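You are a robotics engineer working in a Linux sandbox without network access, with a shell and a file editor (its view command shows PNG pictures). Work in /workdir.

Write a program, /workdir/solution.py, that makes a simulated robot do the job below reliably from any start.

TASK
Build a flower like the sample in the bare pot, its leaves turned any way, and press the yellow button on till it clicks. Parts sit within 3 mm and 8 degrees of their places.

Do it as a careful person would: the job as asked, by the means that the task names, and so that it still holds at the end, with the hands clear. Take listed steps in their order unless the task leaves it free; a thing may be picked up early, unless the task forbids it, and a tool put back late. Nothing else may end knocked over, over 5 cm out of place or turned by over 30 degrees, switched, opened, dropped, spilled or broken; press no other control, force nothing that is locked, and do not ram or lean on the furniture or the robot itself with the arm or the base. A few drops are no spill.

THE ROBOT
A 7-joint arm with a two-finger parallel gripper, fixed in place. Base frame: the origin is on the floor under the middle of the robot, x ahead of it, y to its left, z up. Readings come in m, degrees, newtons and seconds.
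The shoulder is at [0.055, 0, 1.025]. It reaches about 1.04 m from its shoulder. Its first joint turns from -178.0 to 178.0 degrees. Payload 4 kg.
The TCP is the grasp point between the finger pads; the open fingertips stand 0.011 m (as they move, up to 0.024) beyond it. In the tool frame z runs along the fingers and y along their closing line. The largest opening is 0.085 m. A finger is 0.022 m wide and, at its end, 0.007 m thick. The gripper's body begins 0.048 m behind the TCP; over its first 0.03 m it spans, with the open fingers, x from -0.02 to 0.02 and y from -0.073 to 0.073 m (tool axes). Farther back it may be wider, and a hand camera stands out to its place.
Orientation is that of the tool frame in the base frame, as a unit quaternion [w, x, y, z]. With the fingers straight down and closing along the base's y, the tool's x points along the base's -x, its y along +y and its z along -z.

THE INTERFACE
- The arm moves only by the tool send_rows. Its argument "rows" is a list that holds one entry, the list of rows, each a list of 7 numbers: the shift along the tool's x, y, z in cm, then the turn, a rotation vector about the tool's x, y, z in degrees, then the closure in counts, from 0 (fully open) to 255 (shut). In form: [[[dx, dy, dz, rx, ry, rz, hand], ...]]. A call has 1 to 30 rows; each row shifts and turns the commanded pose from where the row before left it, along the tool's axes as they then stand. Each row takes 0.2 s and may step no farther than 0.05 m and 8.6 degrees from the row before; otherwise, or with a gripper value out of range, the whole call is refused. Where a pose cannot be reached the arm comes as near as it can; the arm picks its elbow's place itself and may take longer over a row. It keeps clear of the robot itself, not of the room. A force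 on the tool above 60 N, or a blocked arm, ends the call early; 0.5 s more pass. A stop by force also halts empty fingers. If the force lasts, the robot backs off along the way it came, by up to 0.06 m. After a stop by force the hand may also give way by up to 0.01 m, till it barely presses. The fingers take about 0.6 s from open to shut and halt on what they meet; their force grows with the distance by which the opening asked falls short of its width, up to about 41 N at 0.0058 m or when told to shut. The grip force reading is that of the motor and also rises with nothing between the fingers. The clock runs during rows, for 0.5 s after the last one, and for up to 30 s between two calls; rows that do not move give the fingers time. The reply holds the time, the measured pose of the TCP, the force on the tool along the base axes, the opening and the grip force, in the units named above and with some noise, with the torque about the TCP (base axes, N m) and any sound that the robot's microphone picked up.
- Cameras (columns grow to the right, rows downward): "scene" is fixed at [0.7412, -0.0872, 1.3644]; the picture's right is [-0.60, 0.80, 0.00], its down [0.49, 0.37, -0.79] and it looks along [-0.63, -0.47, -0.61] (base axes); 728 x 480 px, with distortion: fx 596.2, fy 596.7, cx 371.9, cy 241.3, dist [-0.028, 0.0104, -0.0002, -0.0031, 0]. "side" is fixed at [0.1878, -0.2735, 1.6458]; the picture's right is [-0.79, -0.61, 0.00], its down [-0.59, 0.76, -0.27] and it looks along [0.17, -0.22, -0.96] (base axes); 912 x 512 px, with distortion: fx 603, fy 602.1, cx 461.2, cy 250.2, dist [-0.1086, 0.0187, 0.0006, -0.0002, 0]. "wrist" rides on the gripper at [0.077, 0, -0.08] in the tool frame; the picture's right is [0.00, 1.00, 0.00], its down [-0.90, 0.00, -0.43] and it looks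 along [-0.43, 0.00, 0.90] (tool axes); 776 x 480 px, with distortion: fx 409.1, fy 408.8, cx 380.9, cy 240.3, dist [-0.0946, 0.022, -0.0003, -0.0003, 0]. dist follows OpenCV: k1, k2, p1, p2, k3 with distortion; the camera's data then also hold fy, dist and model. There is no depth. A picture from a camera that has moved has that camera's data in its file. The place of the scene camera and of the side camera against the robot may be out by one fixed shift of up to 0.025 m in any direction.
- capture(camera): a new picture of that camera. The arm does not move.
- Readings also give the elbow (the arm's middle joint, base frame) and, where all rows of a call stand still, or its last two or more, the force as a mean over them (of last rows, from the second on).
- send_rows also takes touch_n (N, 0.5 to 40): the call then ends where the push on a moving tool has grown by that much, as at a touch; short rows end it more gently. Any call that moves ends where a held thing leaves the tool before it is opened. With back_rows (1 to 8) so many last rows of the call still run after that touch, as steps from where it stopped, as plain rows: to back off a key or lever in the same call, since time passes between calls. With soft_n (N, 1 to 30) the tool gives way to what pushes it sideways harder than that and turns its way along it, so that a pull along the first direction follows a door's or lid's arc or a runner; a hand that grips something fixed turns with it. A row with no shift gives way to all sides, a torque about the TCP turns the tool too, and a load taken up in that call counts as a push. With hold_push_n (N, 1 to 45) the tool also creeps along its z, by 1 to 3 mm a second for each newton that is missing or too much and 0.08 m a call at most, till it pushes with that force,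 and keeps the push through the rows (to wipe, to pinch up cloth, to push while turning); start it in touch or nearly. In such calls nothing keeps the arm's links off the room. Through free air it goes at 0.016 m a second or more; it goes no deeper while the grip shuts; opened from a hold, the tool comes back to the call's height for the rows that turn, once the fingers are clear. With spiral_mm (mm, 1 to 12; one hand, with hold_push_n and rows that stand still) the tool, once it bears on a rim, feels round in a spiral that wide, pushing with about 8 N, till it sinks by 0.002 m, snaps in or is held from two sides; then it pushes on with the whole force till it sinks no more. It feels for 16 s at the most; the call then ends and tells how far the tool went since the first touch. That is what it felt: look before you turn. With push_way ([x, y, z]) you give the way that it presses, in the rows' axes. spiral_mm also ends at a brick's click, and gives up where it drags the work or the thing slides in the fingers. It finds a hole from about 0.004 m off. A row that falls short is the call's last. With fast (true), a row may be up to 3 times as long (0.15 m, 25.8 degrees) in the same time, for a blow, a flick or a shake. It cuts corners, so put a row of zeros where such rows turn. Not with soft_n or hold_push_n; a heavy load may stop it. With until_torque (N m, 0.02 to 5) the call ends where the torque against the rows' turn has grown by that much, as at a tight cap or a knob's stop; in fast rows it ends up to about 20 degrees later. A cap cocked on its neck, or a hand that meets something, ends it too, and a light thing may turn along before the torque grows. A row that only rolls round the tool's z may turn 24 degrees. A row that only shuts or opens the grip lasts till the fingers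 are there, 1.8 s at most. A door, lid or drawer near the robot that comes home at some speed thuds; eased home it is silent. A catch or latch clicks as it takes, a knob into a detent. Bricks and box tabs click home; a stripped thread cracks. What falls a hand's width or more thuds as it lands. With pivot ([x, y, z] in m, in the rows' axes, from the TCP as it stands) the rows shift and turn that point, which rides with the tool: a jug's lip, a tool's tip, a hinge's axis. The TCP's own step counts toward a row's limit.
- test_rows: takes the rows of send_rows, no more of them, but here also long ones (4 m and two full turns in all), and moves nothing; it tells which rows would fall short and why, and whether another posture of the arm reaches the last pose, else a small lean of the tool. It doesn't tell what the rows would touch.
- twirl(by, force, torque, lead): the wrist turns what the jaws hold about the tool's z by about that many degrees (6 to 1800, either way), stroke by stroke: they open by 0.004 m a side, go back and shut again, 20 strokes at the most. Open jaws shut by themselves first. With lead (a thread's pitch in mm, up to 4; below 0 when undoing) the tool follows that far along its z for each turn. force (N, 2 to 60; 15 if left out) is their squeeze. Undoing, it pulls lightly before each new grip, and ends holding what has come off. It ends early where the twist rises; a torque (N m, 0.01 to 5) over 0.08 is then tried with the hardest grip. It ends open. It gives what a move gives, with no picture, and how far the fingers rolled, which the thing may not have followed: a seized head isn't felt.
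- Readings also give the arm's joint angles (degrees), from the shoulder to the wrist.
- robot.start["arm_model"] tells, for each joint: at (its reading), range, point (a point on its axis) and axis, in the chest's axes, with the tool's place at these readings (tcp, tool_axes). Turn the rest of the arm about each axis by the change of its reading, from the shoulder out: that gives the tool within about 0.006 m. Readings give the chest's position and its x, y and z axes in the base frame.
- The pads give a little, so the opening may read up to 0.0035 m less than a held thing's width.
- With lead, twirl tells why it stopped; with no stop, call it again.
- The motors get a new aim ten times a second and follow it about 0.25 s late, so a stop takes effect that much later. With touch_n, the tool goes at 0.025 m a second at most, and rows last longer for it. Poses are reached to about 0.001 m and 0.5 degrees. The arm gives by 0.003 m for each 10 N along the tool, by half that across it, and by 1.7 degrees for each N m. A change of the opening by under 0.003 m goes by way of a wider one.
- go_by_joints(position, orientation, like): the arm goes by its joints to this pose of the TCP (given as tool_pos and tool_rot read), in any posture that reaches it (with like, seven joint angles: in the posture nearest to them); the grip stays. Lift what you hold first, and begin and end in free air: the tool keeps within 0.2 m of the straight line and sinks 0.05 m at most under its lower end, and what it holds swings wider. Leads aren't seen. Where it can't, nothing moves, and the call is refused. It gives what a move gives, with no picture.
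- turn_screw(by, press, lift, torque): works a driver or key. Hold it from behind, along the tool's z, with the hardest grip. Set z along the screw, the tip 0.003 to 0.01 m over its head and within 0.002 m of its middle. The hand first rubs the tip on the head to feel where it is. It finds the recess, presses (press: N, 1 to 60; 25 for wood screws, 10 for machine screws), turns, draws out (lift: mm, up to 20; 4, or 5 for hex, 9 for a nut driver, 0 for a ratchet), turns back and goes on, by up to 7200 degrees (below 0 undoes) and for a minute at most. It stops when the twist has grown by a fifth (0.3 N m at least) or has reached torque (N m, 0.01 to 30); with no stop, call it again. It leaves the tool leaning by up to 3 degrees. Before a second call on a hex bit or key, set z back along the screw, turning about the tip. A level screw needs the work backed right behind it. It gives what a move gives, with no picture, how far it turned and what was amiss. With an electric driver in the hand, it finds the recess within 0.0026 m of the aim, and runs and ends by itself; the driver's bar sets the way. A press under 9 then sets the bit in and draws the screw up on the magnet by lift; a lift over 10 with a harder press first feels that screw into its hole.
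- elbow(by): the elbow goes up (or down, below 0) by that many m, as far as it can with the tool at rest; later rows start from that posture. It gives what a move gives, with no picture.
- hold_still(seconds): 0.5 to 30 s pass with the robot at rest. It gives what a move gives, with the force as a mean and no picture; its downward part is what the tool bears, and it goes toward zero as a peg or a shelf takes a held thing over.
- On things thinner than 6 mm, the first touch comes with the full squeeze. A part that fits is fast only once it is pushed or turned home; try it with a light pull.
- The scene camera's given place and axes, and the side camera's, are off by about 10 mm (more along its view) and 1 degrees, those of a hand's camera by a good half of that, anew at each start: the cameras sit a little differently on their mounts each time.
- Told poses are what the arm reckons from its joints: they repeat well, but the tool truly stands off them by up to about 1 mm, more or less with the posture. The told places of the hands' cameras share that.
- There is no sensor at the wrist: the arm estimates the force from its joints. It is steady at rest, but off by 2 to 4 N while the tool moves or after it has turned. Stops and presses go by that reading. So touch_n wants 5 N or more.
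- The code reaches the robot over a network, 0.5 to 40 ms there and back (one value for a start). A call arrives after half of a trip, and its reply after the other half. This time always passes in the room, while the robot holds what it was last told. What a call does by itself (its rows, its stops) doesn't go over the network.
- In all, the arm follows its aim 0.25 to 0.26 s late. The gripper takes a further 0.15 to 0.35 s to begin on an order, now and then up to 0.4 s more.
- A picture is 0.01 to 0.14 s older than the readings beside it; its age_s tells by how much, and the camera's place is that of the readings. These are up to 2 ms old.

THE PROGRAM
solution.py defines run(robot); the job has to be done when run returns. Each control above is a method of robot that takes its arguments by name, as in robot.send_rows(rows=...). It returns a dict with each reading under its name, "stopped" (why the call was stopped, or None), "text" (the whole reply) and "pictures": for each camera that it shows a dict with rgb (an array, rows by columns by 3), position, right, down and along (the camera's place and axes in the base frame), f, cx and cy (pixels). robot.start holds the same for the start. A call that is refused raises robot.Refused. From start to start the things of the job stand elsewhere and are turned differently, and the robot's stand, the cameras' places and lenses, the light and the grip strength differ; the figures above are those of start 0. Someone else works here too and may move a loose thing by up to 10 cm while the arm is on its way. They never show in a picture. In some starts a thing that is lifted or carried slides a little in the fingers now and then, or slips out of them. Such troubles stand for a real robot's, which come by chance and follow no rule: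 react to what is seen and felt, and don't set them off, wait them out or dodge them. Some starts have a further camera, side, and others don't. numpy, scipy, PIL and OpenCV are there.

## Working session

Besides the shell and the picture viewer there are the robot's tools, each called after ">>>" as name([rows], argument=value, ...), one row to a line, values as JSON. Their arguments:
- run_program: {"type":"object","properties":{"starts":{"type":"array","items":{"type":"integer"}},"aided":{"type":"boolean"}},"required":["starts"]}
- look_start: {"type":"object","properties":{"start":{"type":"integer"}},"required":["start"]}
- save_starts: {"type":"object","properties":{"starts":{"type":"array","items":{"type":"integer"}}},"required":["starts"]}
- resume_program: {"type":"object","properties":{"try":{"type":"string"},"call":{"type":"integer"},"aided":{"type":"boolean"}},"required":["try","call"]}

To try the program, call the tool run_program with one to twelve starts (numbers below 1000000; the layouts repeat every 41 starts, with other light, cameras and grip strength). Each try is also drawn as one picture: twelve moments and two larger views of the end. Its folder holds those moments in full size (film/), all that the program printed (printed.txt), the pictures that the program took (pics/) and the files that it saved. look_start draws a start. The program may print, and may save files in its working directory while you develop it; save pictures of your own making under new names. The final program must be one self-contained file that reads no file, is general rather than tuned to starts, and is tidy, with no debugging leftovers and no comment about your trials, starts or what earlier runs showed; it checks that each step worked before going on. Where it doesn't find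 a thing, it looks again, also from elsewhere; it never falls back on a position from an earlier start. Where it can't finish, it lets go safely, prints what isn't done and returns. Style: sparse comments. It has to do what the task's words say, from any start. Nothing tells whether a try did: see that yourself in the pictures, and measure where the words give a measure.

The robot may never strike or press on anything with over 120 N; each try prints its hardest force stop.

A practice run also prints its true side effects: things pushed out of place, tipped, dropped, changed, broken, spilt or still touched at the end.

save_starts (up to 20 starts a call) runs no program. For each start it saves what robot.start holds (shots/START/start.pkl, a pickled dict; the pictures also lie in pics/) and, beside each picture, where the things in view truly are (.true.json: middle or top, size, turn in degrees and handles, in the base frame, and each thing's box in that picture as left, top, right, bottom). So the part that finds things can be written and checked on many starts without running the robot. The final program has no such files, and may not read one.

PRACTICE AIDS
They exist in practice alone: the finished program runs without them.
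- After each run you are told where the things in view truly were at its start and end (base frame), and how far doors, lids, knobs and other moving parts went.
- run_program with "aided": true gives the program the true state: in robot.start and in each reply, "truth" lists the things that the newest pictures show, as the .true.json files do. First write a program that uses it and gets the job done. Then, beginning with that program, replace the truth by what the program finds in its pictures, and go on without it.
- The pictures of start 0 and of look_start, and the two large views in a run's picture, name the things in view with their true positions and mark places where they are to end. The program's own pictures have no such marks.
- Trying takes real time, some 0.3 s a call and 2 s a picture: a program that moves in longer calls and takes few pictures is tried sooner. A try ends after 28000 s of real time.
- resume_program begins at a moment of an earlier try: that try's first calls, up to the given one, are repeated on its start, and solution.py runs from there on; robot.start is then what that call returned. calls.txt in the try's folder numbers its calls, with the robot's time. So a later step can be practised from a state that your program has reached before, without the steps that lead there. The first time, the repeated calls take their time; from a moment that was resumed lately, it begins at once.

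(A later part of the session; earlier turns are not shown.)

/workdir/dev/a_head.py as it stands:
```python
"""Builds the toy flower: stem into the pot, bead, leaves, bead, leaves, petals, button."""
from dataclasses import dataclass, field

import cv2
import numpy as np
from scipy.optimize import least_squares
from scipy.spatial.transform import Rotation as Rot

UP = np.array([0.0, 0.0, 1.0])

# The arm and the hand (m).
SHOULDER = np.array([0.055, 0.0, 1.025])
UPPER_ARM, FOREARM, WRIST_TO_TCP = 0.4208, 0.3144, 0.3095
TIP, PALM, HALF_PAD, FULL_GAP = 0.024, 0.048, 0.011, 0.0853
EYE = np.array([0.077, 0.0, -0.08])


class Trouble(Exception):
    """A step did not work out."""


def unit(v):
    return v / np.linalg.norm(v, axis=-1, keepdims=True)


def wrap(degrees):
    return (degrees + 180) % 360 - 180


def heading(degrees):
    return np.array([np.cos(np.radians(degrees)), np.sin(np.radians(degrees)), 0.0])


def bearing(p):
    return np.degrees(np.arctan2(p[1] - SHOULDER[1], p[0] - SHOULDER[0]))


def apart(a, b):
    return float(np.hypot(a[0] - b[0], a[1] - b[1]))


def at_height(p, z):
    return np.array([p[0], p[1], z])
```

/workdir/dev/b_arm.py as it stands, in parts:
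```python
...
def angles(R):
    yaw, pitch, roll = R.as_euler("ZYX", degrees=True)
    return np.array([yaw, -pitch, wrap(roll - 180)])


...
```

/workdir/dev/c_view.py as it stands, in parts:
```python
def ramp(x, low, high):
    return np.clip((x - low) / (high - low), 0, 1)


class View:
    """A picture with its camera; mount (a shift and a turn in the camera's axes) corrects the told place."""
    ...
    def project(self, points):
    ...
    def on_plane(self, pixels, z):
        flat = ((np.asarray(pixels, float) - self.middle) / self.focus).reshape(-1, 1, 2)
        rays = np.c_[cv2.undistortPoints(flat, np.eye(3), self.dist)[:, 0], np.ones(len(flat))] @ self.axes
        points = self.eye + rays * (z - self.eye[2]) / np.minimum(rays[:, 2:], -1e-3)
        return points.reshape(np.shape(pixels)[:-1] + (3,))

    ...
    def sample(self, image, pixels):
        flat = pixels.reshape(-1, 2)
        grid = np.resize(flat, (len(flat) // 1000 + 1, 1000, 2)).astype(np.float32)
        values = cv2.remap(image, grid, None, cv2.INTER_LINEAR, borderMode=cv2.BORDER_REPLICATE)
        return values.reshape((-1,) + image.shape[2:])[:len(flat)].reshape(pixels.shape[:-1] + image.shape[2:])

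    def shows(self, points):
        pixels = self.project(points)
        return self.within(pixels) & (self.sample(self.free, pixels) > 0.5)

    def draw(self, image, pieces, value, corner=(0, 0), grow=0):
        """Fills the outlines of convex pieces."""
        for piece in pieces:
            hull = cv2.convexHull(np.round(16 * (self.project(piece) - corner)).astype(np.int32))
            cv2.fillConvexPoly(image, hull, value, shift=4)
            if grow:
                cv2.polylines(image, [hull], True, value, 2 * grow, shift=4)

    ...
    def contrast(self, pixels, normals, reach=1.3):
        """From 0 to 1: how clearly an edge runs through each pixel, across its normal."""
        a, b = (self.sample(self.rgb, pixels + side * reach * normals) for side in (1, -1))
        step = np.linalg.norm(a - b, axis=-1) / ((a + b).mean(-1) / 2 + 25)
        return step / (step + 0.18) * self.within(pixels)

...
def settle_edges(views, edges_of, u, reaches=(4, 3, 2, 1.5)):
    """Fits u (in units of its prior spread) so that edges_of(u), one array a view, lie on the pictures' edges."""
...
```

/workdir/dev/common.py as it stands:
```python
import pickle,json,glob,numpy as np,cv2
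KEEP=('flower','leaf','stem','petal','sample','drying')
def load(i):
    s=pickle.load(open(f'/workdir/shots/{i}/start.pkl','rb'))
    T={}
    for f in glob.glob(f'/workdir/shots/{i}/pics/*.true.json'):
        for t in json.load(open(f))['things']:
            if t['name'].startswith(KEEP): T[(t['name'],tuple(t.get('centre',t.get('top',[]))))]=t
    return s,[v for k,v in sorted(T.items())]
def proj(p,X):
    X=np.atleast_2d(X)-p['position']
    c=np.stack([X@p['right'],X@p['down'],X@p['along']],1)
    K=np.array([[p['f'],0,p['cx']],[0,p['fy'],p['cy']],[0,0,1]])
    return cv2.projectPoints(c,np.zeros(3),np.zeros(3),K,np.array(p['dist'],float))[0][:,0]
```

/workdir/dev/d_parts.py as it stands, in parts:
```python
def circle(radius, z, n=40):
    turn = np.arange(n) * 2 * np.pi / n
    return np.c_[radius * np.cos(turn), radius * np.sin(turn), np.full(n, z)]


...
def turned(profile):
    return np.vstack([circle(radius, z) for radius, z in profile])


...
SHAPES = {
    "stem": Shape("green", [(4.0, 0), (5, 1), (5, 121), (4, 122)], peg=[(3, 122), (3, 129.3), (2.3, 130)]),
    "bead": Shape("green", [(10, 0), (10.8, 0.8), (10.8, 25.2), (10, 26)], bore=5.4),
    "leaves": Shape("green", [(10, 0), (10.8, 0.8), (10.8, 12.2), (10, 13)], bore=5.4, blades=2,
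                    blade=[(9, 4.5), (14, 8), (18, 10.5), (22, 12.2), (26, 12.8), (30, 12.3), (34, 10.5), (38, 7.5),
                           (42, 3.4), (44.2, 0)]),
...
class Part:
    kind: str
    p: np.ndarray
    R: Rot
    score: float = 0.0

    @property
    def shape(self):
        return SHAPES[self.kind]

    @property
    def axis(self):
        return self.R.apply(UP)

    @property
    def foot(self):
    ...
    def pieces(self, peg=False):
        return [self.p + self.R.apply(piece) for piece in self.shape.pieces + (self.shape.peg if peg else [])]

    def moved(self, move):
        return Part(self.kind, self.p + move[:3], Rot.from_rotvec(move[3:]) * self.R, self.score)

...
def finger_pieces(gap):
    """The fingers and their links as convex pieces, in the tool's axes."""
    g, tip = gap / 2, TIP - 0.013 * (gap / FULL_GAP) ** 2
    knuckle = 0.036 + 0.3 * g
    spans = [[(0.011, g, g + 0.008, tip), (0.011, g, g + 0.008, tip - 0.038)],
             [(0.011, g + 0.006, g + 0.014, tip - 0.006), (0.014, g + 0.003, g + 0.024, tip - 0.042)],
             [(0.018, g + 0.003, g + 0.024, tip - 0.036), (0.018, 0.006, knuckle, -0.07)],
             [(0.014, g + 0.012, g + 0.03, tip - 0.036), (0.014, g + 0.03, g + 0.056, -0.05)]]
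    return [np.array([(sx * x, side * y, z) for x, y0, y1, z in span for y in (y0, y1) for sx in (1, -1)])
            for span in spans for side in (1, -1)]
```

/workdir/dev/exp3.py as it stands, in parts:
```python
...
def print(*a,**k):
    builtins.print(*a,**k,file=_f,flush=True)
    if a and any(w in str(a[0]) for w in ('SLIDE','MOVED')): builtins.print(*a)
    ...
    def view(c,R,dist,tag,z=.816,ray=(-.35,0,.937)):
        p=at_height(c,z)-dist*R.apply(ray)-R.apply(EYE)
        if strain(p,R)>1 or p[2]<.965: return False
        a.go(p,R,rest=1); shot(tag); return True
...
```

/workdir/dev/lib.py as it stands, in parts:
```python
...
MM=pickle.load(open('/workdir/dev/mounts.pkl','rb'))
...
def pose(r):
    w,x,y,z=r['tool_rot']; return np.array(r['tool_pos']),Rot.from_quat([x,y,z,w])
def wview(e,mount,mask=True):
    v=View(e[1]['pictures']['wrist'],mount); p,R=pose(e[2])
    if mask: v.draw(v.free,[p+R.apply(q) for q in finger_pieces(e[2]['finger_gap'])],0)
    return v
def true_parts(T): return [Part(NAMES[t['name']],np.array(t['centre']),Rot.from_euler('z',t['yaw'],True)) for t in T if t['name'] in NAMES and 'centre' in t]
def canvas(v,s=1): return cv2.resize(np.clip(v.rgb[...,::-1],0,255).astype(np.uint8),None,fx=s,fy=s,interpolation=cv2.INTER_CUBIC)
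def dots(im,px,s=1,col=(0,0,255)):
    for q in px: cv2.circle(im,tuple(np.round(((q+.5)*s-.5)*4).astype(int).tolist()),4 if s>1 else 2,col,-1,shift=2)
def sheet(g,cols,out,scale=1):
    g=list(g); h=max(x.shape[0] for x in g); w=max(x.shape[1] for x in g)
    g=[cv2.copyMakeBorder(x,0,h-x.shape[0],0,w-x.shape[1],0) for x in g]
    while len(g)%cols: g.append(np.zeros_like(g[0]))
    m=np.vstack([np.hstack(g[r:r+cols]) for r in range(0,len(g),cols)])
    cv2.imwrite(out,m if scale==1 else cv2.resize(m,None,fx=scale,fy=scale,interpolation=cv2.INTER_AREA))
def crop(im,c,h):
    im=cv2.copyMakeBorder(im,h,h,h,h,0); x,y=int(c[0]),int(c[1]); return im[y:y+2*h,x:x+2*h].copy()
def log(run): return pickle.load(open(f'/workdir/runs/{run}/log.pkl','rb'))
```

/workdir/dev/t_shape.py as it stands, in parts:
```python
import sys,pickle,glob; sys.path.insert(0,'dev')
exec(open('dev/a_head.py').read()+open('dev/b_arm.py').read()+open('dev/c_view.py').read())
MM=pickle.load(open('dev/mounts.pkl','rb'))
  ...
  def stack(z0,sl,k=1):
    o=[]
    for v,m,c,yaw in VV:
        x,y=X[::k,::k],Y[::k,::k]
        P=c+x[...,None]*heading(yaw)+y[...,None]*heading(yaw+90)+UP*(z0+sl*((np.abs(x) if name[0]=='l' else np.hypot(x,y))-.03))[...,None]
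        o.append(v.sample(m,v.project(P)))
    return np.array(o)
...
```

View /workdir/view/a.png

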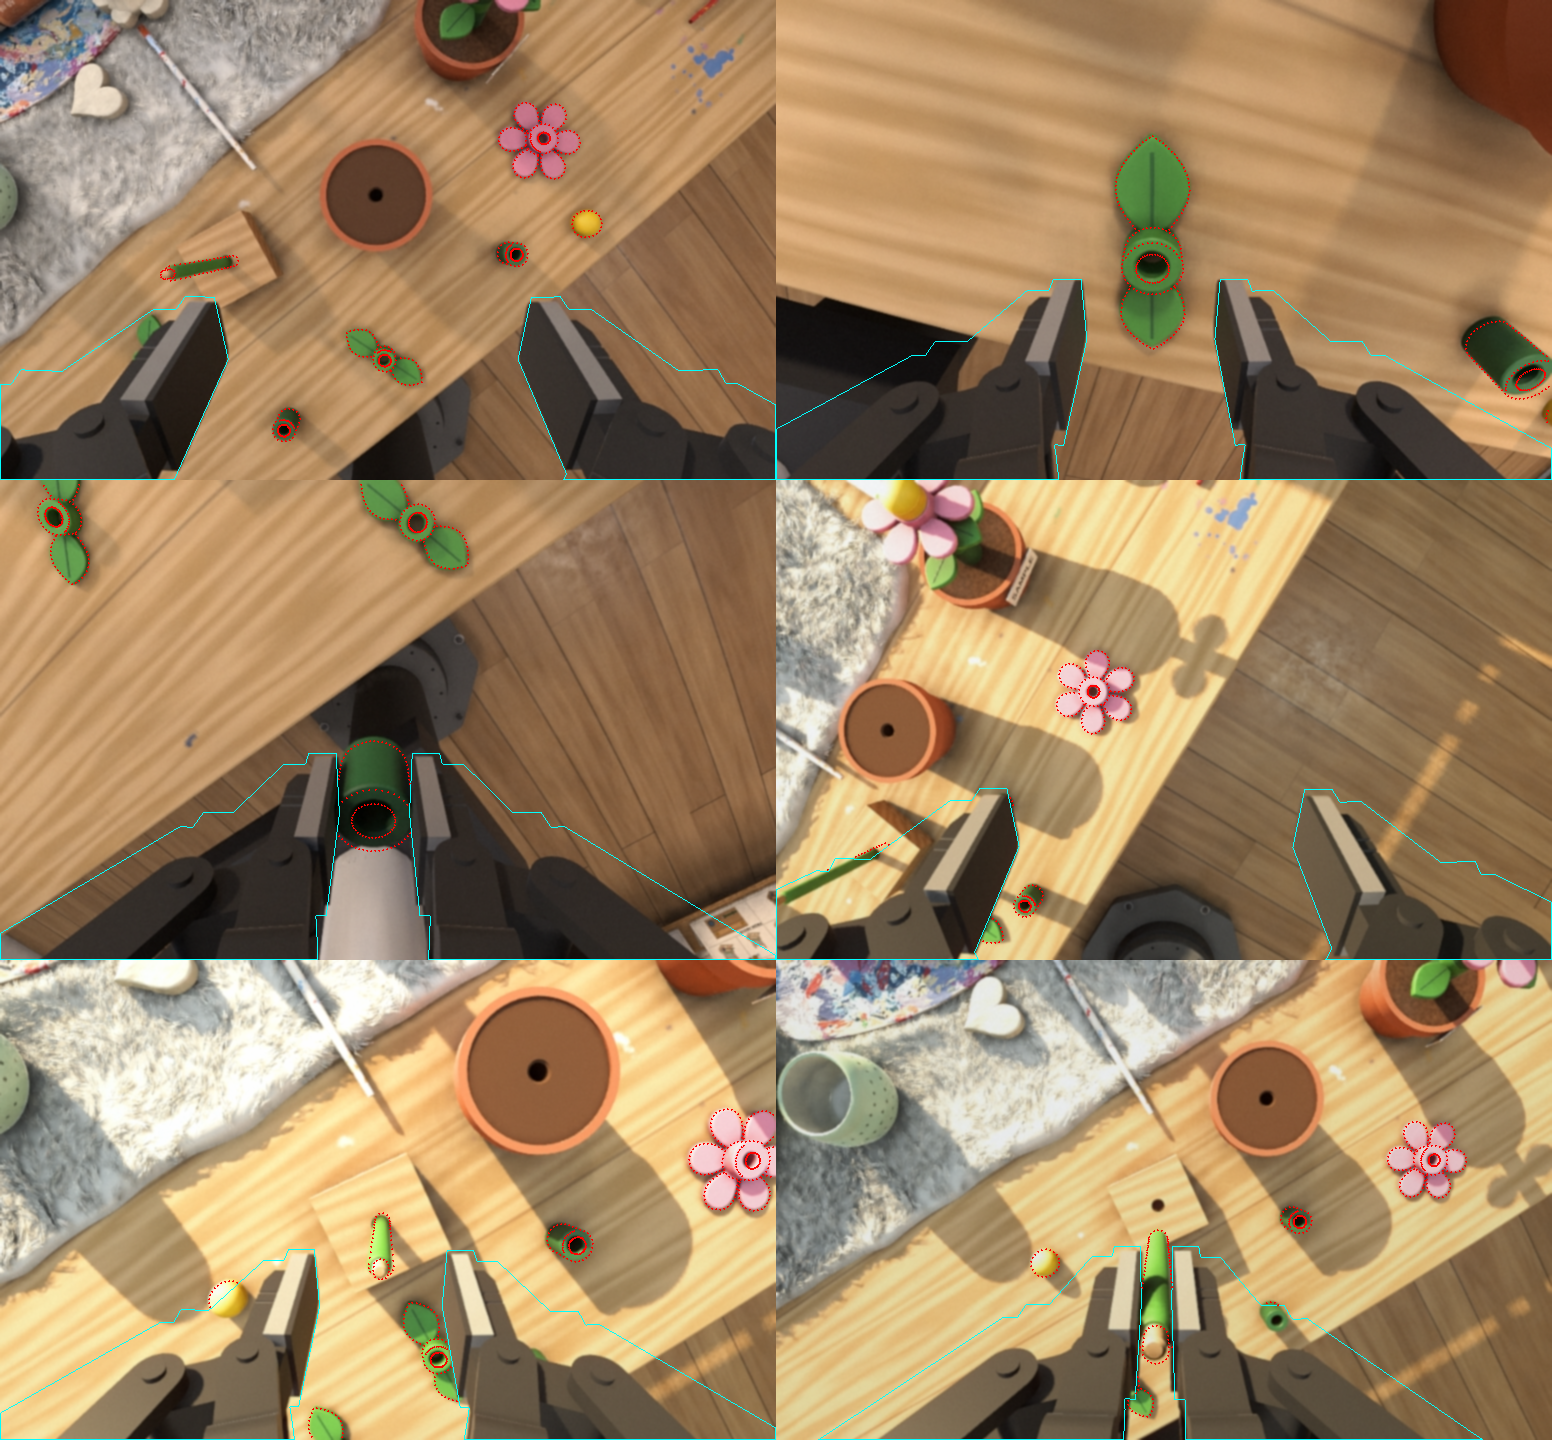

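```bash
cd /workdir; python - <<'E'
import re
s=open('dev/d_parts.py').read()
s=s.replace('''    score: float = 0.0

    @property
    def shape''','''    sunk: float = 0.0
    score: float = 0.0

    @property
    def shape''')
s=s.replace('''        return [self.p + self.R.apply(piece) for piece in self.shape.pieces + (self.shape.peg if peg else [])]
''','''        lowest = [-1, -1, self.sunk - self.shape.height / 2]
        pieces = self.shape.pieces + (self.shape.peg if peg else [])
        return [self.p + self.R.apply(np.maximum(piece, lowest)) for piece in pieces]
''')
s=s.replace("return Part(self.kind, self.p + move[:3], Rot.from_rotvec(move[3:]) * self.R, self.score)","return replace(self, p=self.p + move[:3], R=Rot.from_rotvec(move[3:]) * self.R)")
s=s.replace("[(0.014, g + 0.012, g + 0.03, tip - 0.036), (0.014, g + 0.03, g + 0.056, -0.05)]]","[(0.014, g + 0.012, g + 0.026, tip - 0.043), (0.014, g + 0.02, g + 0.04, -0.055)]]")
s=s.replace("(0.014, g + 0.003, g + 0.024, tip - 0.042)]","(0.014, g + 0.003, g + 0.02, tip - 0.042)]").replace("[(0.018, g + 0.003, g + 0.024, tip - 0.036)","[(0.016, g + 0.003, g + 0.021, tip - 0.04)")
open('dev/d_parts.py','w').write(s)
s=open('dev/a_head.py').read()
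s=s.replace("import dataclass, field","import dataclass, replace").replace("return v / np.linalg.norm(v, axis=-1, keepdims=True)","return v / (np.linalg.norm(v, axis=-1, keepdims=True) + 1e-12)")
open('dev/a_head.py','w').write(s)
E
cat > dev/e_find.py <<'E'


SOIL, RIM, RIM_INSIDE = 0.056, 0.0465, 0.0415
BLOCK_TOP, BLOCK_RADIUS, STEM_IN_BLOCK, STEM_IN_POT = 0.028, 0.049, 0.02, 0.03
POT = turned([(0.034, -SOIL), (0.043, -0.014), (RIM + 0.001, -0.013), (RIM + 0.001, 0.002)])


def patch(image, corner, size):
    shift = np.float32([[1, 0, -corner[0]], [0, 1, -corner[1]]])
    return cv2.warpAffine(image, shift, tuple(int(n) for n in size), flags=cv2.INTER_NEAREST)


def match(view, part, reach, needed=0.9):
    """Slides the part over its level, to where its colour fills its outline and is missing round it."""
    pixels = view.project(np.vstack(part.pieces()))
    band = int(0.004 * view.focus[0] / np.linalg.norm(part.p - view.eye)) + 2
    corner = np.floor(pixels.min(0)) - band
    size = np.ceil(pixels.max(0)) + band + 1 - corner
    inside = np.zeros(size[::-1].astype(int), np.float32)
    view.draw(inside, part.pieces(), 1, corner)
    halo = cv2.dilate(inside, cv2.getStructuringElement(cv2.MORPH_ELLIPSE, (2 * band + 1,) * 2))
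    halo -= cv2.dilate(inside, cv2.getStructuringElement(cv2.MORPH_CROSS, (3, 3)))
    if part.shape.bore:
        end = np.sign((view.eye - part.p) @ part.axis) * part.shape.height / 2
        view.draw(inside, [part.p + part.R.apply(circle(part.shape.bore, end))], 0, corner)
    free = patch(view.free, corner - reach, size + 2 * reach)
    colour = patch(view.colour[part.shape.colour], corner - reach, size + 2 * reach) * free
    seen = [cv2.matchTemplate(free, zone, cv2.TM_CCORR) for zone in (inside, halo)]
    filled = [cv2.matchTemplate(colour, zone, cv2.TM_CCORR) / (n + 1) for zone, n in zip((inside, halo), seen)]
    share = np.minimum(seen[0] / (inside.sum() + 1), seen[1] / (halo.sum() + 1))
    _, score, _, place = cv2.minMaxLoc((filled[0] - filled[1]) * ramp(share, needed - 0.15, needed))
    return replace(part, p=view.on_plane(view.project(part.p) + place - reach, part.p[2]), score=score)


def resting(kind, table, tumbled=False):
    """The ways in which a part may rest on the table, as (height of its middle, turn, length hidden)."""
    shape = SHAPES[kind]
    yaws = range(0, 360 // shape.blades, 12) if shape.blades else [0]
    if kind == "stem":
        ways = [(table + BLOCK_TOP - STEM_IN_BLOCK + shape.height / 2, Rot.identity(), STEM_IN_BLOCK)]
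    else:
        ways = [(table + shape.height / 2, Rot.from_euler("z", yaw, True), 0.0) for yaw in yaws]
    if tumbled and kind in ("stem", "bead"):
        yaws = range(0, 180, 4 if kind == "stem" else 20)
        ways += [(table + shape.radius, Rot.from_euler("ZY", [yaw, 90], True), 0.0) for yaw in yaws]
    return ways


def find_parts(view, table, kinds, tumbled=()):
    """Loose parts that the view shows whole; what is found is marked as not free."""
    found = []
    for colour in {SHAPES[kind].colour for kind in kinds}:
        ways = [(kind, *way) for kind in kinds if SHAPES[kind].colour == colour
                for way in resting(kind, table, kind in tumbled)]
        _, labels, stats, _ = cv2.connectedComponentsWithStats((view.colour[colour] * view.free > 0.5).astype(np.uint8))
        for label in np.flatnonzero(stats[:, 4] > 80)[1:]:
            blob = np.argwhere(labels == label)[:, ::-1]
            for _ in range(3):
                blob = blob[view.free[blob[:, 1], blob[:, 0]] > 0.5]
                if len(blob) < 80:
                    break
                middle = (blob.min(0) + blob.max(0)) / 2
                spot = view.on_plane(middle, table)
                area = len(blob) * (np.linalg.norm(spot - view.eye) / view.focus[0]) ** 2
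                if apart(spot, SHOULDER) > 1.0 or not 2e-4 < area < 0.012:
                    break
                reach = int(np.ptp(blob, axis=0).max() / 2) + 4
                tries = [match(view, Part(kind, view.on_plane(middle, z), R, sunk), reach) for kind, z, R, sunk in ways]
                tries = [match(view, part, 4) for part in sorted(tries, key=lambda part: -part.score)[:6]]
                best = max(tries, key=lambda part: part.score)
                if best.score < 0.55:
                    break
                found.append(best)
                view.draw(view.free, best.pieces(peg=True), 0, grow=1)
    return found


def find_rims(view, table):
    """The middles of the soil in clay pots, with how clearly their rims show, the clearest first."""
    pitch, half = 0.0015, 300
    steps = pitch * np.arange(-half, half + 1)
    origin = view.on_plane(view.middle, table + SOIL + 0.002)
    points = origin + np.stack([*np.meshgrid(steps, steps), np.zeros((len(steps),) * 2)], -1)
    pixels = view.project(points)
    red = np.clip(view.sample(view.colour["red"], pixels), 0.1, 0.65)
    red = (red - cv2.GaussianBlur(red, (0, 0), 3)) * view.shows(points)
    r = np.hypot(*np.meshgrid(steps[half - 32:half + 33], steps[half - 32:half + 33]))
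    ring = (np.abs(r - (RIM + RIM_INSIDE) / 2) < 0.0018).astype(np.float32)
    score = cv2.filter2D(np.clip(red / 0.06, -1, 1).astype(np.float32), -1, ring / ring.sum())
    rims = []
    for _ in range(3):
        _, best, _, (x, y) = cv2.minMaxLoc(score)
        cv2.circle(score, (x, y), int(1.8 * RIM / pitch), 0, -1)
        rims.append((points[y, x] - 0.002 * UP, best))
    return rims
E
cat > dev/t_find.py <<'E'
exec(open('/workdir/dev/lib.py').read())
from common import load
if 'fixed' in sys.argv:
  for i in range(41):
    s,T=load(i); o=[]
    pots={t['name'][0]:np.array(t['centre']) for t in T if t['name'] in('flower pot','sample flower') and 'centre' in t}
    for cam in ('scene','side','wrist'):
        v=View(s['pictures'][cam]); R=find_rims(v,.76)
        o.append(' '.join('%s%.2f'%(next((k.upper() for k,c in pots.items() if apart(c,p)<.06),'-'),sc) for p,sc in R))
    print(i,' | '.join(o))
else:
  for run,x in MM.items():
    L=log(run); o=[]
    for e in L[1:10]:
        v=wview(e,np.zeros(6)); T=e[1]['truth']
        pots={t['name'][0]:np.array(t['centre']) for t in T if t['name'] in('flower pot','sample flower') and 'centre' in t}
        o.append(''.join('%s%2.0f'%(next((k.upper() for k,c in pots.items() if apart(c,p)<.03),'-'),sc*100) for p,sc in find_rims(v,.76)))
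    print(run,' '.join(o))
E
time python dev/t_find.py fixed; python dev/t_find.py
```

```text
0 F0.68 -0.42 -0.19 | F0.84 -0.77 -0.30 | F0.79 -0.26 -0.25
1 F0.68 -0.44 -0.28 | F0.95 -0.69 -0.39 | F0.43 -0.33 -0.25
2 F0.78 S0.47 -0.26 | F0.92 S0.64 -0.23 | F0.87 S0.40 -0.25
3 F0.79 S0.64 -0.49 | F0.80 S0.57 -0.26 | F0.59 S0.54 -0.22
4 F0.87 -0.62 -0.23 | F0.90 -0.42 -0.28 | -0.69 -0.18 -0.15
5 F0.77 -0.52 -0.22 | F0.98 -0.70 -0.59 | -0.43 F0.34 -0.32
6 F0.85 -0.58 -0.20 | F0.87 -0.55 -0.26 | F0.86 -0.29 -0.24
7 F0.80 -0.55 -0.22 | F0.95 -0.56 -0.27 | F0.73 -0.56 -0.22
8 F0.77 -0.63 -0.20 | F0.97 -0.55 -0.23 | F0.72 -0.65 -0.17
9 F0.74 S0.56 -0.23 | F1.00 S0.68 -0.30 | F0.98 S0.60 -0.30
10 F0.60 -0.55 -0.31 | F0.60 -0.41 -0.32 | -0.27 -0.26 F0.20
11 F0.87 -0.68 -0.24 | -0.29 -0.27 -0.26 | F0.51 -0.48 -0.22
12 F0.73 -0.57 -0.23 | F0.88 -0.52 -0.23 | -0.69 F0.65 -0.28
13 F0.88 -0.64 -0.28 | F0.99 -0.56 -0.21 | F0.78 -0.38 -0.28
14 F0.71 S0.58 -0.23 | F0.97 S0.69 -0.23 | F0.97 S0.74 -0.35
15 F0.81 -0.61 -0.23 | F0.99 -0.60 -0.25 | F0.77 -0.35 -0.28
16 F0.67 -0.46 -0.21 | F0.88 -0.51 -0.22 | F0.36 -0.35 -0.17
17 F0.78 S0.47 -0.22 | F0.96 S0.73 -0.32 | S0.58 -0.25 -0.22
18 F0.86 -0.62 -0.23 | F0.81 -0.60 -0.32 | F0.75 -0.33 -0.29
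19 F0.74 -0.51 -0.17 | F0.97 -0.54 -0.30 | F0.77 -0.21 -0.17
20 F0.79 S0.55 -0.22 | F0.86 S0.45 -0.21 | F0.80 S0.57 -0.28
21 F0.71 S0.50 -0.28 | F0.96 S0.52 -0.23 | F0.74 S0.59 -0.20
22 F0.81 -0.51 -0.27 | F0.82 -0.46 -0.33 | -0.33 -0.31 -0.29
23 F0.84 -0.66 -0.25 | F0.95 -0.47 -0.22 | -0.52 -0.34 -0.29
24 F0.89 -0.63 -0.21 | F0.84 -0.55 -0.35 | F0.86 -0.37 -0.26
25 F0.86 -0.66 -0.20 | F0.99 -0.62 -0.24 | -0.54 F0.39 -0.28
26 F0.65 -0.55 -0.27 | F0.91 -0.56 -0.23 | F0.53 -0.27 -0.18
27 F0.87 -0.59 -0.29 | F0.87 -0.37 -0.27 | -0.32 -0.31 F0.29
28 F0.74 -0.61 -0.19 | F0.75 -0.61 -0.28 | F0.62 -0.22 -0.17
29 F0.86 -0.63 -0.36 | F0.85 -0.55 -0.26 | F0.58 -0.39 -0.34
30 F0.52 S0.33 -0.30 | F0.95 S0.65 -0.22 | F0.84 S0.67 -0.24
31 F0.76 -0.58 -0.25 | F0.90 -0.67 -0.29 | -0.44 -0.39 -0.34
32 F0.64 S0.40 -0.18 | F0.94 -0.67 S0.50 | F0.76 -0.40 S0.36
33 F0.74 -0.58 -0.27 | F0.96 -0.71 -0.26 | -0.22 -0.18 -0.18
34 F0.71 S0.58 -0.22 | F0.97 S0.68 -0.25 | S0.62 F0.55 -0.21
35 F0.81 S0.56 -0.25 | F0.79 S0.55 -0.20 | F0.82 -0.24 -0.23
36 F0.86 -0.64 -0.24 | F0.92 -0.69 -0.27 | -0.43 -0.36 -0.26
37 F0.65 S0.48 -0.20 | F0.75 S0.54 -0.31 | F0.69 S0.61 -0.23
38 F0.87 -0.59 -0.24 | F0.94 -0.60 -0.57 | -0.26 -0.19 -0.19
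39 F0.88 -0.61 -0.22 | F0.78 -0.46 -0.38 | F0.76 -0.39 -0.26
40 F0.84 S0.65 -0.27 | F0.92 S0.69 -0.29 | F0.73 S0.54 -0.26
011_start8 F100S39-13 F82S44-21 F89S63-24 F99-14-12 F100S33-23 F89S40-17 F100-14S13 F83S53-21 F100S55-19
012_start10 F83-21-20 F63-28-18 F80-23-21 F80-19-14 F84-19-18 F72-28-24 F82-19-19 F57-29-25 F86-21-19
012_start17 F100S45-26 F91S42-16 F87-70-27 F100S46-20 F100S40-19 F92S60-20 F100S47-26 F85-37-29 F100S28-18
012_start19 F100S51-25 F86S46-21 F89-47-24 F100-16- 8 F100S30-15 F88S47-16 F100S24-12 F80S52-31 F100S71-26
012_start3 F81S44-24 F79S48-19 F74-36-27 F82S36-22 F79S55-18 F66S46-26 F81S44-21 F84S49-25 F91S61-20
012_start5 F100S46-21 F95S55-19 F94S73-20 F99-17-13 F100S60-22 F84S64-18 F100S29-18 F85S50-35 F100S68-25
012_start9 F100S54-14 F90S60-22 F95S71-19 F100-18-16 F100S40-18 F88S58-18 F100S27-16 F87S49-33 F100S69-19
013_start3 F82S42-26 F79S48-19 F75-35-23 F85S35-21 F80S52-18 F68S47-29 F81S46-21 F86S51-25 F92S61-20
013_start46 F93S43-22 F94S59-20 F94S76-19 F71-19-15 F90S51-20 F52S45-20 F86S32-18 F72S41-38 F89S55-27
013_start51 F97-14-14 F99-14-12 F100-22-18 F98-14-13 F100-17-13 F88-30-21 F96-15-14 F86-29-25 F91-16-14
013_start58 F100S52-23 F87S48-16 F91-55-26 F100S43-17 F100S44-18 F91S56-18 F100S51-25 F88-33-28 F100S26-16
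013_start60 F98S50-29 F76S46-23 F83-57-36 F97-22-18 F100S38-17 F90S45-30 F99S29-18 F61S43-31 F100S68-23
013_start9 F100S54-14 F89S60-21 F95S71-20 F100-17-16 F100S39-19 F88S57-20 F100S27-16 F88S45-37 F100S69-21
real	0m13.955s
user	0m12.872s
sys	0m1.567s
```

```bash
cd /workdir; cat >> dev/e_find.py <<'E'


def shifted(edges, centre, moves):
    """The edges' points after each of the moves (a shift, and a turn about the centre)."""
    turns = Rot.from_rotvec(moves[:, 3:]).as_matrix()
    return centre + moves[:, None, :3] + (edges[:, :3] - centre) @ turns.transpose(0, 2, 1)


def evidence(view, part, moves=np.zeros((1, 6))):
    """For each move of the part, how well the picture shows its edges with its colour inside."""
    edges = part.edges(view)
    if len(edges) < 12:
        return np.zeros(len(moves))
    edges = edges[::len(edges) // 120 + 1]
    pixels = view.project(shifted(edges, part.p, moves))
    normals = view.normals(edges[:, :3], edges[:, 3:])
    outer, inner = (view.sample(view.colour[part.shape.colour], pixels + side * normals) for side in (2.5, -2.5))
    return (view.contrast(pixels, normals, 1.8) * (0.4 + 0.6 * inner) + 0.4 * (inner - outer)).mean(1)


def grid(*ranges):
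    """All sums of multiples of some moves, each given as (move, how many to either side)."""
    counts = np.meshgrid(*[np.arange(-n, n + 1) for move, n in ranges])
    return sum(count.reshape(-1, 1) * move for count, (move, n) in zip(counts, ranges))


def shift(v):
    return np.r_[v, 0, 0, 0]


def turn(axis, degrees, lever=np.zeros(3)):
    """A small turn about a point that lies lever away from the part's middle."""
    rotvec = np.radians(degrees) * np.asarray(axis, float)
    return np.r_[np.cross(lever, rotvec), rotvec]


def best_move(view, part, moves):
    return part.moved(moves[evidence(view, part, moves).argmax()])


def refine(view, part, spreads, reaches=(3, 2, 1.5)):
    """Fits the part to the picture's edges; spreads are the moves it is likely to be off by."""
    edges, spreads = part.edges(view), np.array(spreads)
    if len(edges) < 12:
        return replace(part, score=0.0)
    u, _ = settle_edges([view], lambda u: [np.c_[shifted(edges, part.p, (u @ spreads)[None])[0], edges[:, 3:]]],
                        np.zeros(len(spreads)), reaches)
    part = part.moved(u @ spreads)
    return replace(part, score=float(evidence(view, part)[0]))


def fit_resting(view, part):
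    x, y = 0.002 * np.eye(3)[:2]
    spins = [(turn(UP, 2), 4)] if part.shape.blades or abs(part.axis[2]) < 0.5 else []
    part = best_move(view, part, grid((shift(x / 3), 4), (shift(y / 3), 4), *spins))
    return refine(view, part, [shift(x), shift(y), turn(UP, 4), shift(0.0003 * UP)])


def fit_held(view, part, R):
    """The part as it lies between the pads, which leave it free to slide and swivel on their faces."""
    x, y, z = R.as_matrix().T
    stiff = [shift(0.0005 * y), turn(x, 0.4), turn(part.axis, 5)]
    still = refine(view, part, [shift(0.0008 * x), shift(0.0005 * z), turn(y, 0.5)] + stiff)
    slid = part
    for step in (2.0, 0.8):
        moves = grid((shift(0.0006 * step * x), 7), (shift(0.0008 * step * z), 5), (turn(y, 1.5 * step), 3))
        slid = best_move(view, slid, moves)
        slid = best_move(view, slid, grid((turn(slid.axis, 1.5 * step), 6), (shift(0.0003 * y), 2)))
    for _ in range(2):
        slid = refine(view, slid, [shift(0.002 * x), shift(0.002 * z), turn(y, 2.5)] + stiff)
    return still, slid
E
cat > dev/t_held.py <<'E'
exec(open('/workdir/dev/lib.py').read())
ORDER=['stem','bead','leaves','bead','leaves','petals','button']
g=[]
for run in ('011_start8','013_start3','013_start9','013_start46','013_start51','013_start58','013_start60'):
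    L=log(run); n=-1; print(run)
    for k,e in enumerate(L):
        if e[0]=='shut':
            n+=1; kind=ORDER[n]; p,R=pose(e[2])
            v=wview(L[k-1],MM[run][:6]); T=[t for t in true_parts(L[k-1][1]['truth']) if t.kind==kind]; t=min(T,key=lambda t:apart(t.p,p))
            z,_,sunk=resting(kind,.76+MM[run][8]-.816)[0]; gs=replace(t,p=at_height(t.p,z)+[.003,-.002,0],sunk=sunk)
            m=match(v,gs,25,.6); f=fit_resting(v,m)
            line='%-6s p%2.0f pre m%.2f f%.2f %s'%(kind,angles(R)[1],m.score,f.score,np.round((f.p-t.p)[:2]*1e3,1))
            q=R.inv().apply(f.p-p); q[1]=0; Q=R.inv()*f.R
        if e[0] in('held','beside','hover') and e[2]['finger_gap']>.005:
            p,R=pose(e[2]); v=View(e[1]['pictures']['wrist'],MM[run][:6]); v.draw(v.free,[p+R.apply(c) for c in finger_pieces(e[2]['finger_gap']+.004)],0)
            nom=Part(kind,p+R.apply(q),R*Q); t0=time.time(); a,b=fit_held(v,nom,R); dt=time.time()-t0
            def d(x): 
                h=heading(angles(R)[0]); w=x.foot-nom.foot; return '%4.1f %4.1f %4.1f t%4.1f s%.2f'%(w@h*1e3,w@np.cross(UP,h)*1e3,w[2]*1e3,np.degrees(np.cross(nom.axis,x.axis)@R.apply([0,1,0])),x.score)
            if e[0]=='beside':
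                print(line,'|',d(a),'|',d(b)); im=canvas(v,2); dots(im,v.project(b.edges(v)[:,:3]),2); g.append(crop(im,v.project(nom.p)*2,125))
sheet(g,7,'view/a.png')
E
python dev/t_held.py
```

```text
011_start8
stem   p10 pre m0.80 f0.84 [ 0.9 -0.1] | -1.0 -0.7 -0.0 t-0.4 s0.84 | -4.6 -0.7 -10.6 t-2.9 s0.99
bead   p26 pre m0.89 f0.92 [0.7 0.3] |  0.4 -0.5  0.2 t 0.5 s0.97 |  0.7 -0.5  0.4 t 1.0 s0.95
leaves p10 pre m0.99 f0.97 [0.4 0.5] | -0.1 -0.3 -0.1 t-0.0 s0.98 | -0.1 -0.3 -0.2 t-0.1 s0.97
bead   p20 pre m0.89 f0.91 [ 1.  -0.6] | -0.3 -0.5 -0.0 t-0.3 s0.94 | -0.3 -0.7  0.3 t 1.0 s0.96
leaves p 0 pre m0.97 f0.95 [0.7 0.2] | -0.3 -0.2  0.2 t-0.3 s0.90 | -0.4 -0.2 -0.1 t-0.7 s0.91
petals p32 pre m0.89 f0.97 [ 0.6 -0. ] |  0.6 -0.0 -0.5 t-0.3 s0.90 |  0.5 -0.3 -0.6 t-1.4 s0.91
button p32 pre m0.97 f1.11 [ 0.6 -0.4] |  0.1 -0.5  0.1 t 0.1 s1.15 |  0.5 -0.4 -2.4 t10.9 s1.18
013_start3
stem   p20 pre m0.61 f0.67 [-0.1  0.5] |  0.2  0.5 -0.1 t-0.2 s0.63 | -1.8  0.5 -12.5 t-2.7 s0.91
bead   p26 pre m0.84 f0.87 [0.8 0.9] | -0.6  0.2 -0.1 t 0.4 s0.85 | -0.9  0.4 -4.9 t 1.7 s0.94
leaves p10 pre m0.96 f0.97 [0.7 0.4] | -0.2 -0.1  0.1 t-0.4 s0.72 | -3.4  0.2 -4.2 t-1.9 s0.89
bead   p10 pre m0.67 f0.86 [ 0.4 -0.2] |  0.3  0.1  0.0 t 0.1 s0.68 | -1.5  0.2 -5.3 t 2.8 s0.77
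leaves p10 pre m0.96 f0.98 [0.8 1. ] | -0.8  0.2 -0.7 t 0.0 s0.87 | -3.2  0.1 -4.9 t-2.5 s0.90
petals p20 pre m0.92 f0.88 [-0.4  0.9] |  0.4  0.1 -0.3 t 0.1 s0.77 |  0.2  0.1 -1.9 t-2.4 s0.82
button p20 pre m0.54 f0.79 [0.5 1. ] | -0.4  0.1  0.1 t 0.0 s0.87 | -2.6  0.1 -5.6 t 6.7 s0.95
013_start9
stem   p-0 pre m0.76 f0.87 [ 0.5 -0.3] | -0.4 -0.1 -0.2 t-0.5 s0.79 | -3.9 -0.1 -9.9 t-0.1 s0.93
bead   p-0 pre m0.89 f0.89 [ 0.4 -0.6] |  0.2  0.0 -0.0 t 0.0 s0.82 | -1.1 -0.0 -3.1 t 2.0 s0.88
leaves p-0 pre m0.95 f0.93 [1.3 0.5] | -0.8  0.1 -0.3 t 0.0 s0.92 | -1.0  0.1 -0.8 t-0.3 s0.93
bead   p-0 pre m0.82 f0.86 [ 0.3 -0.2] |  0.6 -0.0 -0.2 t 0.2 s0.81 | -1.0 -0.1 -4.0 t 3.1 s0.89
leaves p-0 pre m0.94 f0.93 [1.1 0.6] | -0.3 -0.0 -0.1 t-0.1 s0.91 | -0.4 -0.0 -0.2 t-0.3 s0.91
petals p 0 pre m0.95 f0.92 [1.3 0.7] |  0.1  0.2 -0.1 t 0.3 s0.76 | -0.1  0.5 -1.8 t-1.7 s0.82
button p-0 pre m0.97 f1.09 [-0.  -0.2] |  0.3  0.0 -0.0 t-0.0 s1.01 |  1.0  0.0  1.4 t-6.3 s1.01
013_start46
stem   p-0 pre m0.79 f0.85 [ 0.3 -0.9] | -0.9 -0.8 -0.1 t-0.5 s0.81 | -4.3 -1.0 -8.8 t-3.9 s0.92
bead   p10 pre m0.84 f0.91 [-0.2 -0.6] |  0.2 -0.5  0.0 t-0.2 s0.79 | -1.5 -0.9 -5.1 t 2.0 s0.93
leaves p 0 pre m0.93 f0.95 [-1.2  0.3] | -0.0 -0.5 -0.5 t 0.0 s0.94 | -1.1 -0.6 -2.1 t-0.8 s0.95
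bead   p32 pre m0.93 f1.09 [ 0.4 -0.5] |  0.4 -0.4  0.1 t-0.0 s0.88 |  1.2 -0.7 -1.4 t 0.9 s1.03
leaves p-0 pre m0.94 f0.94 [-0.3 -0.5] | -1.0 -0.2  0.3 t 0.2 s0.68 | -2.5 -0.4  0.5 t-1.1 s0.93
013_start51
stem   p-0 pre m0.78 f0.90 [ 1.8 -1.1] | -1.2  0.8 -0.2 t-0.6 s0.76 | -13.2  0.7 -9.5 t-8.5 s0.93
bead   p10 pre m0.88 f0.90 [ 0.8 -0.5] |  0.0  0.3  0.0 t 0.2 s0.81 | -1.4 -0.0 -4.6 t 2.0 s0.79
leaves p-0 pre m0.95 f0.94 [ 1.2 -0.8] | -0.6  0.0 -0.7 t 0.2 s0.91 | -1.2 -0.1 -1.5 t-0.3 s0.92
bead   p10 pre m0.84 f0.91 [ 0.4 -0.8] |  0.5  0.2  0.0 t 0.0 s0.76 | -1.1  0.4 -4.9 t 2.5 s0.80
013_start58
stem   p 0 pre m0.79 f0.87 [ 0.1 -0.2] | -0.6 -0.4 -0.2 t-0.4 s0.79 | -4.7 -0.5 -9.7 t-3.8 s0.93
bead   p10 pre m0.91 f0.92 [ 0.5 -0.5] |  0.1 -0.6 -0.1 t-0.3 s0.82 | -1.4 -0.7 -4.5 t 1.8 s0.92
leaves p 0 pre m0.94 f0.91 [-0.9 -0.5] |  0.0 -0.6  0.0 t-0.3 s0.77 | -1.7 -1.2 -1.5 t-0.5 s0.93
bead   p-0 pre m0.84 f0.90 [-1.5  0.4] | -0.5 -0.5  0.3 t-0.1 s0.82 | -2.6 -0.8 -3.5 t 3.1 s0.89
leaves p 0 pre m0.94 f0.94 [ 0.3 -0. ] | -0.1 -0.5  0.1 t-0.2 s0.81 | -0.8 -1.0 -1.2 t-0.5 s0.88
petals p 0 pre m0.91 f0.89 [-0.8  0.6] | -0.1 -0.2 -0.7 t 0.4 s0.81 | -0.7 -0.9 -1.9 t 0.2 s0.84
button p20 pre m0.96 f1.10 [-1.1 -0.1] | -0.2 -0.6  0.1 t 0.0 s0.98 | -0.3 -0.7 -0.2 t 1.0 s1.00
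013_start60
stem   p-0 pre m0.75 f0.82 [ 0.6 -1. ] | -0.5 -0.5 -0.0 t-0.3 s0.78 | -4.4 -0.6 -9.7 t-3.6 s0.90
bead   p20 pre m0.88 f0.92 [-0.2 -0.4] |  0.6 -0.6  0.1 t-0.1 s0.71 | -0.2 -1.0 -2.8 t 1.4 s0.81
leaves p 0 pre m0.94 f0.89 [-0.8 -0. ] | -0.9 -0.3 -0.6 t 0.3 s0.86 | -1.7 -0.4 -1.9 t-0.9 s0.90
bead   p10 pre m0.72 f0.78 [-0.3 -0.7] |  0.3 -0.6 -0.0 t-0.2 s0.63 | -1.8 -1.0 -5.4 t 2.3 s0.80
leaves p-0 pre m0.94 f0.87 [-0.9  0.6] | -0.2 -0.4 -0.1 t-0.3 s0.78 | -1.2 -0.7 -0.9 t-0.1 s0.88
petals p38 pre m0.93 f0.90 [ 0.4 -0.2] | -0.2 -0.2 -0.3 t 0.1 s0.55 | -0.3 -0.2 -2.3 t 1.1 s0.87
button p-0 pre m0.97 f1.05 [-0.8 -0.3] |  0.5 -0.7  0.0 t-0.0 s0.97 | -0.1 -1.0  0.3 t-9.2 s0.96
```

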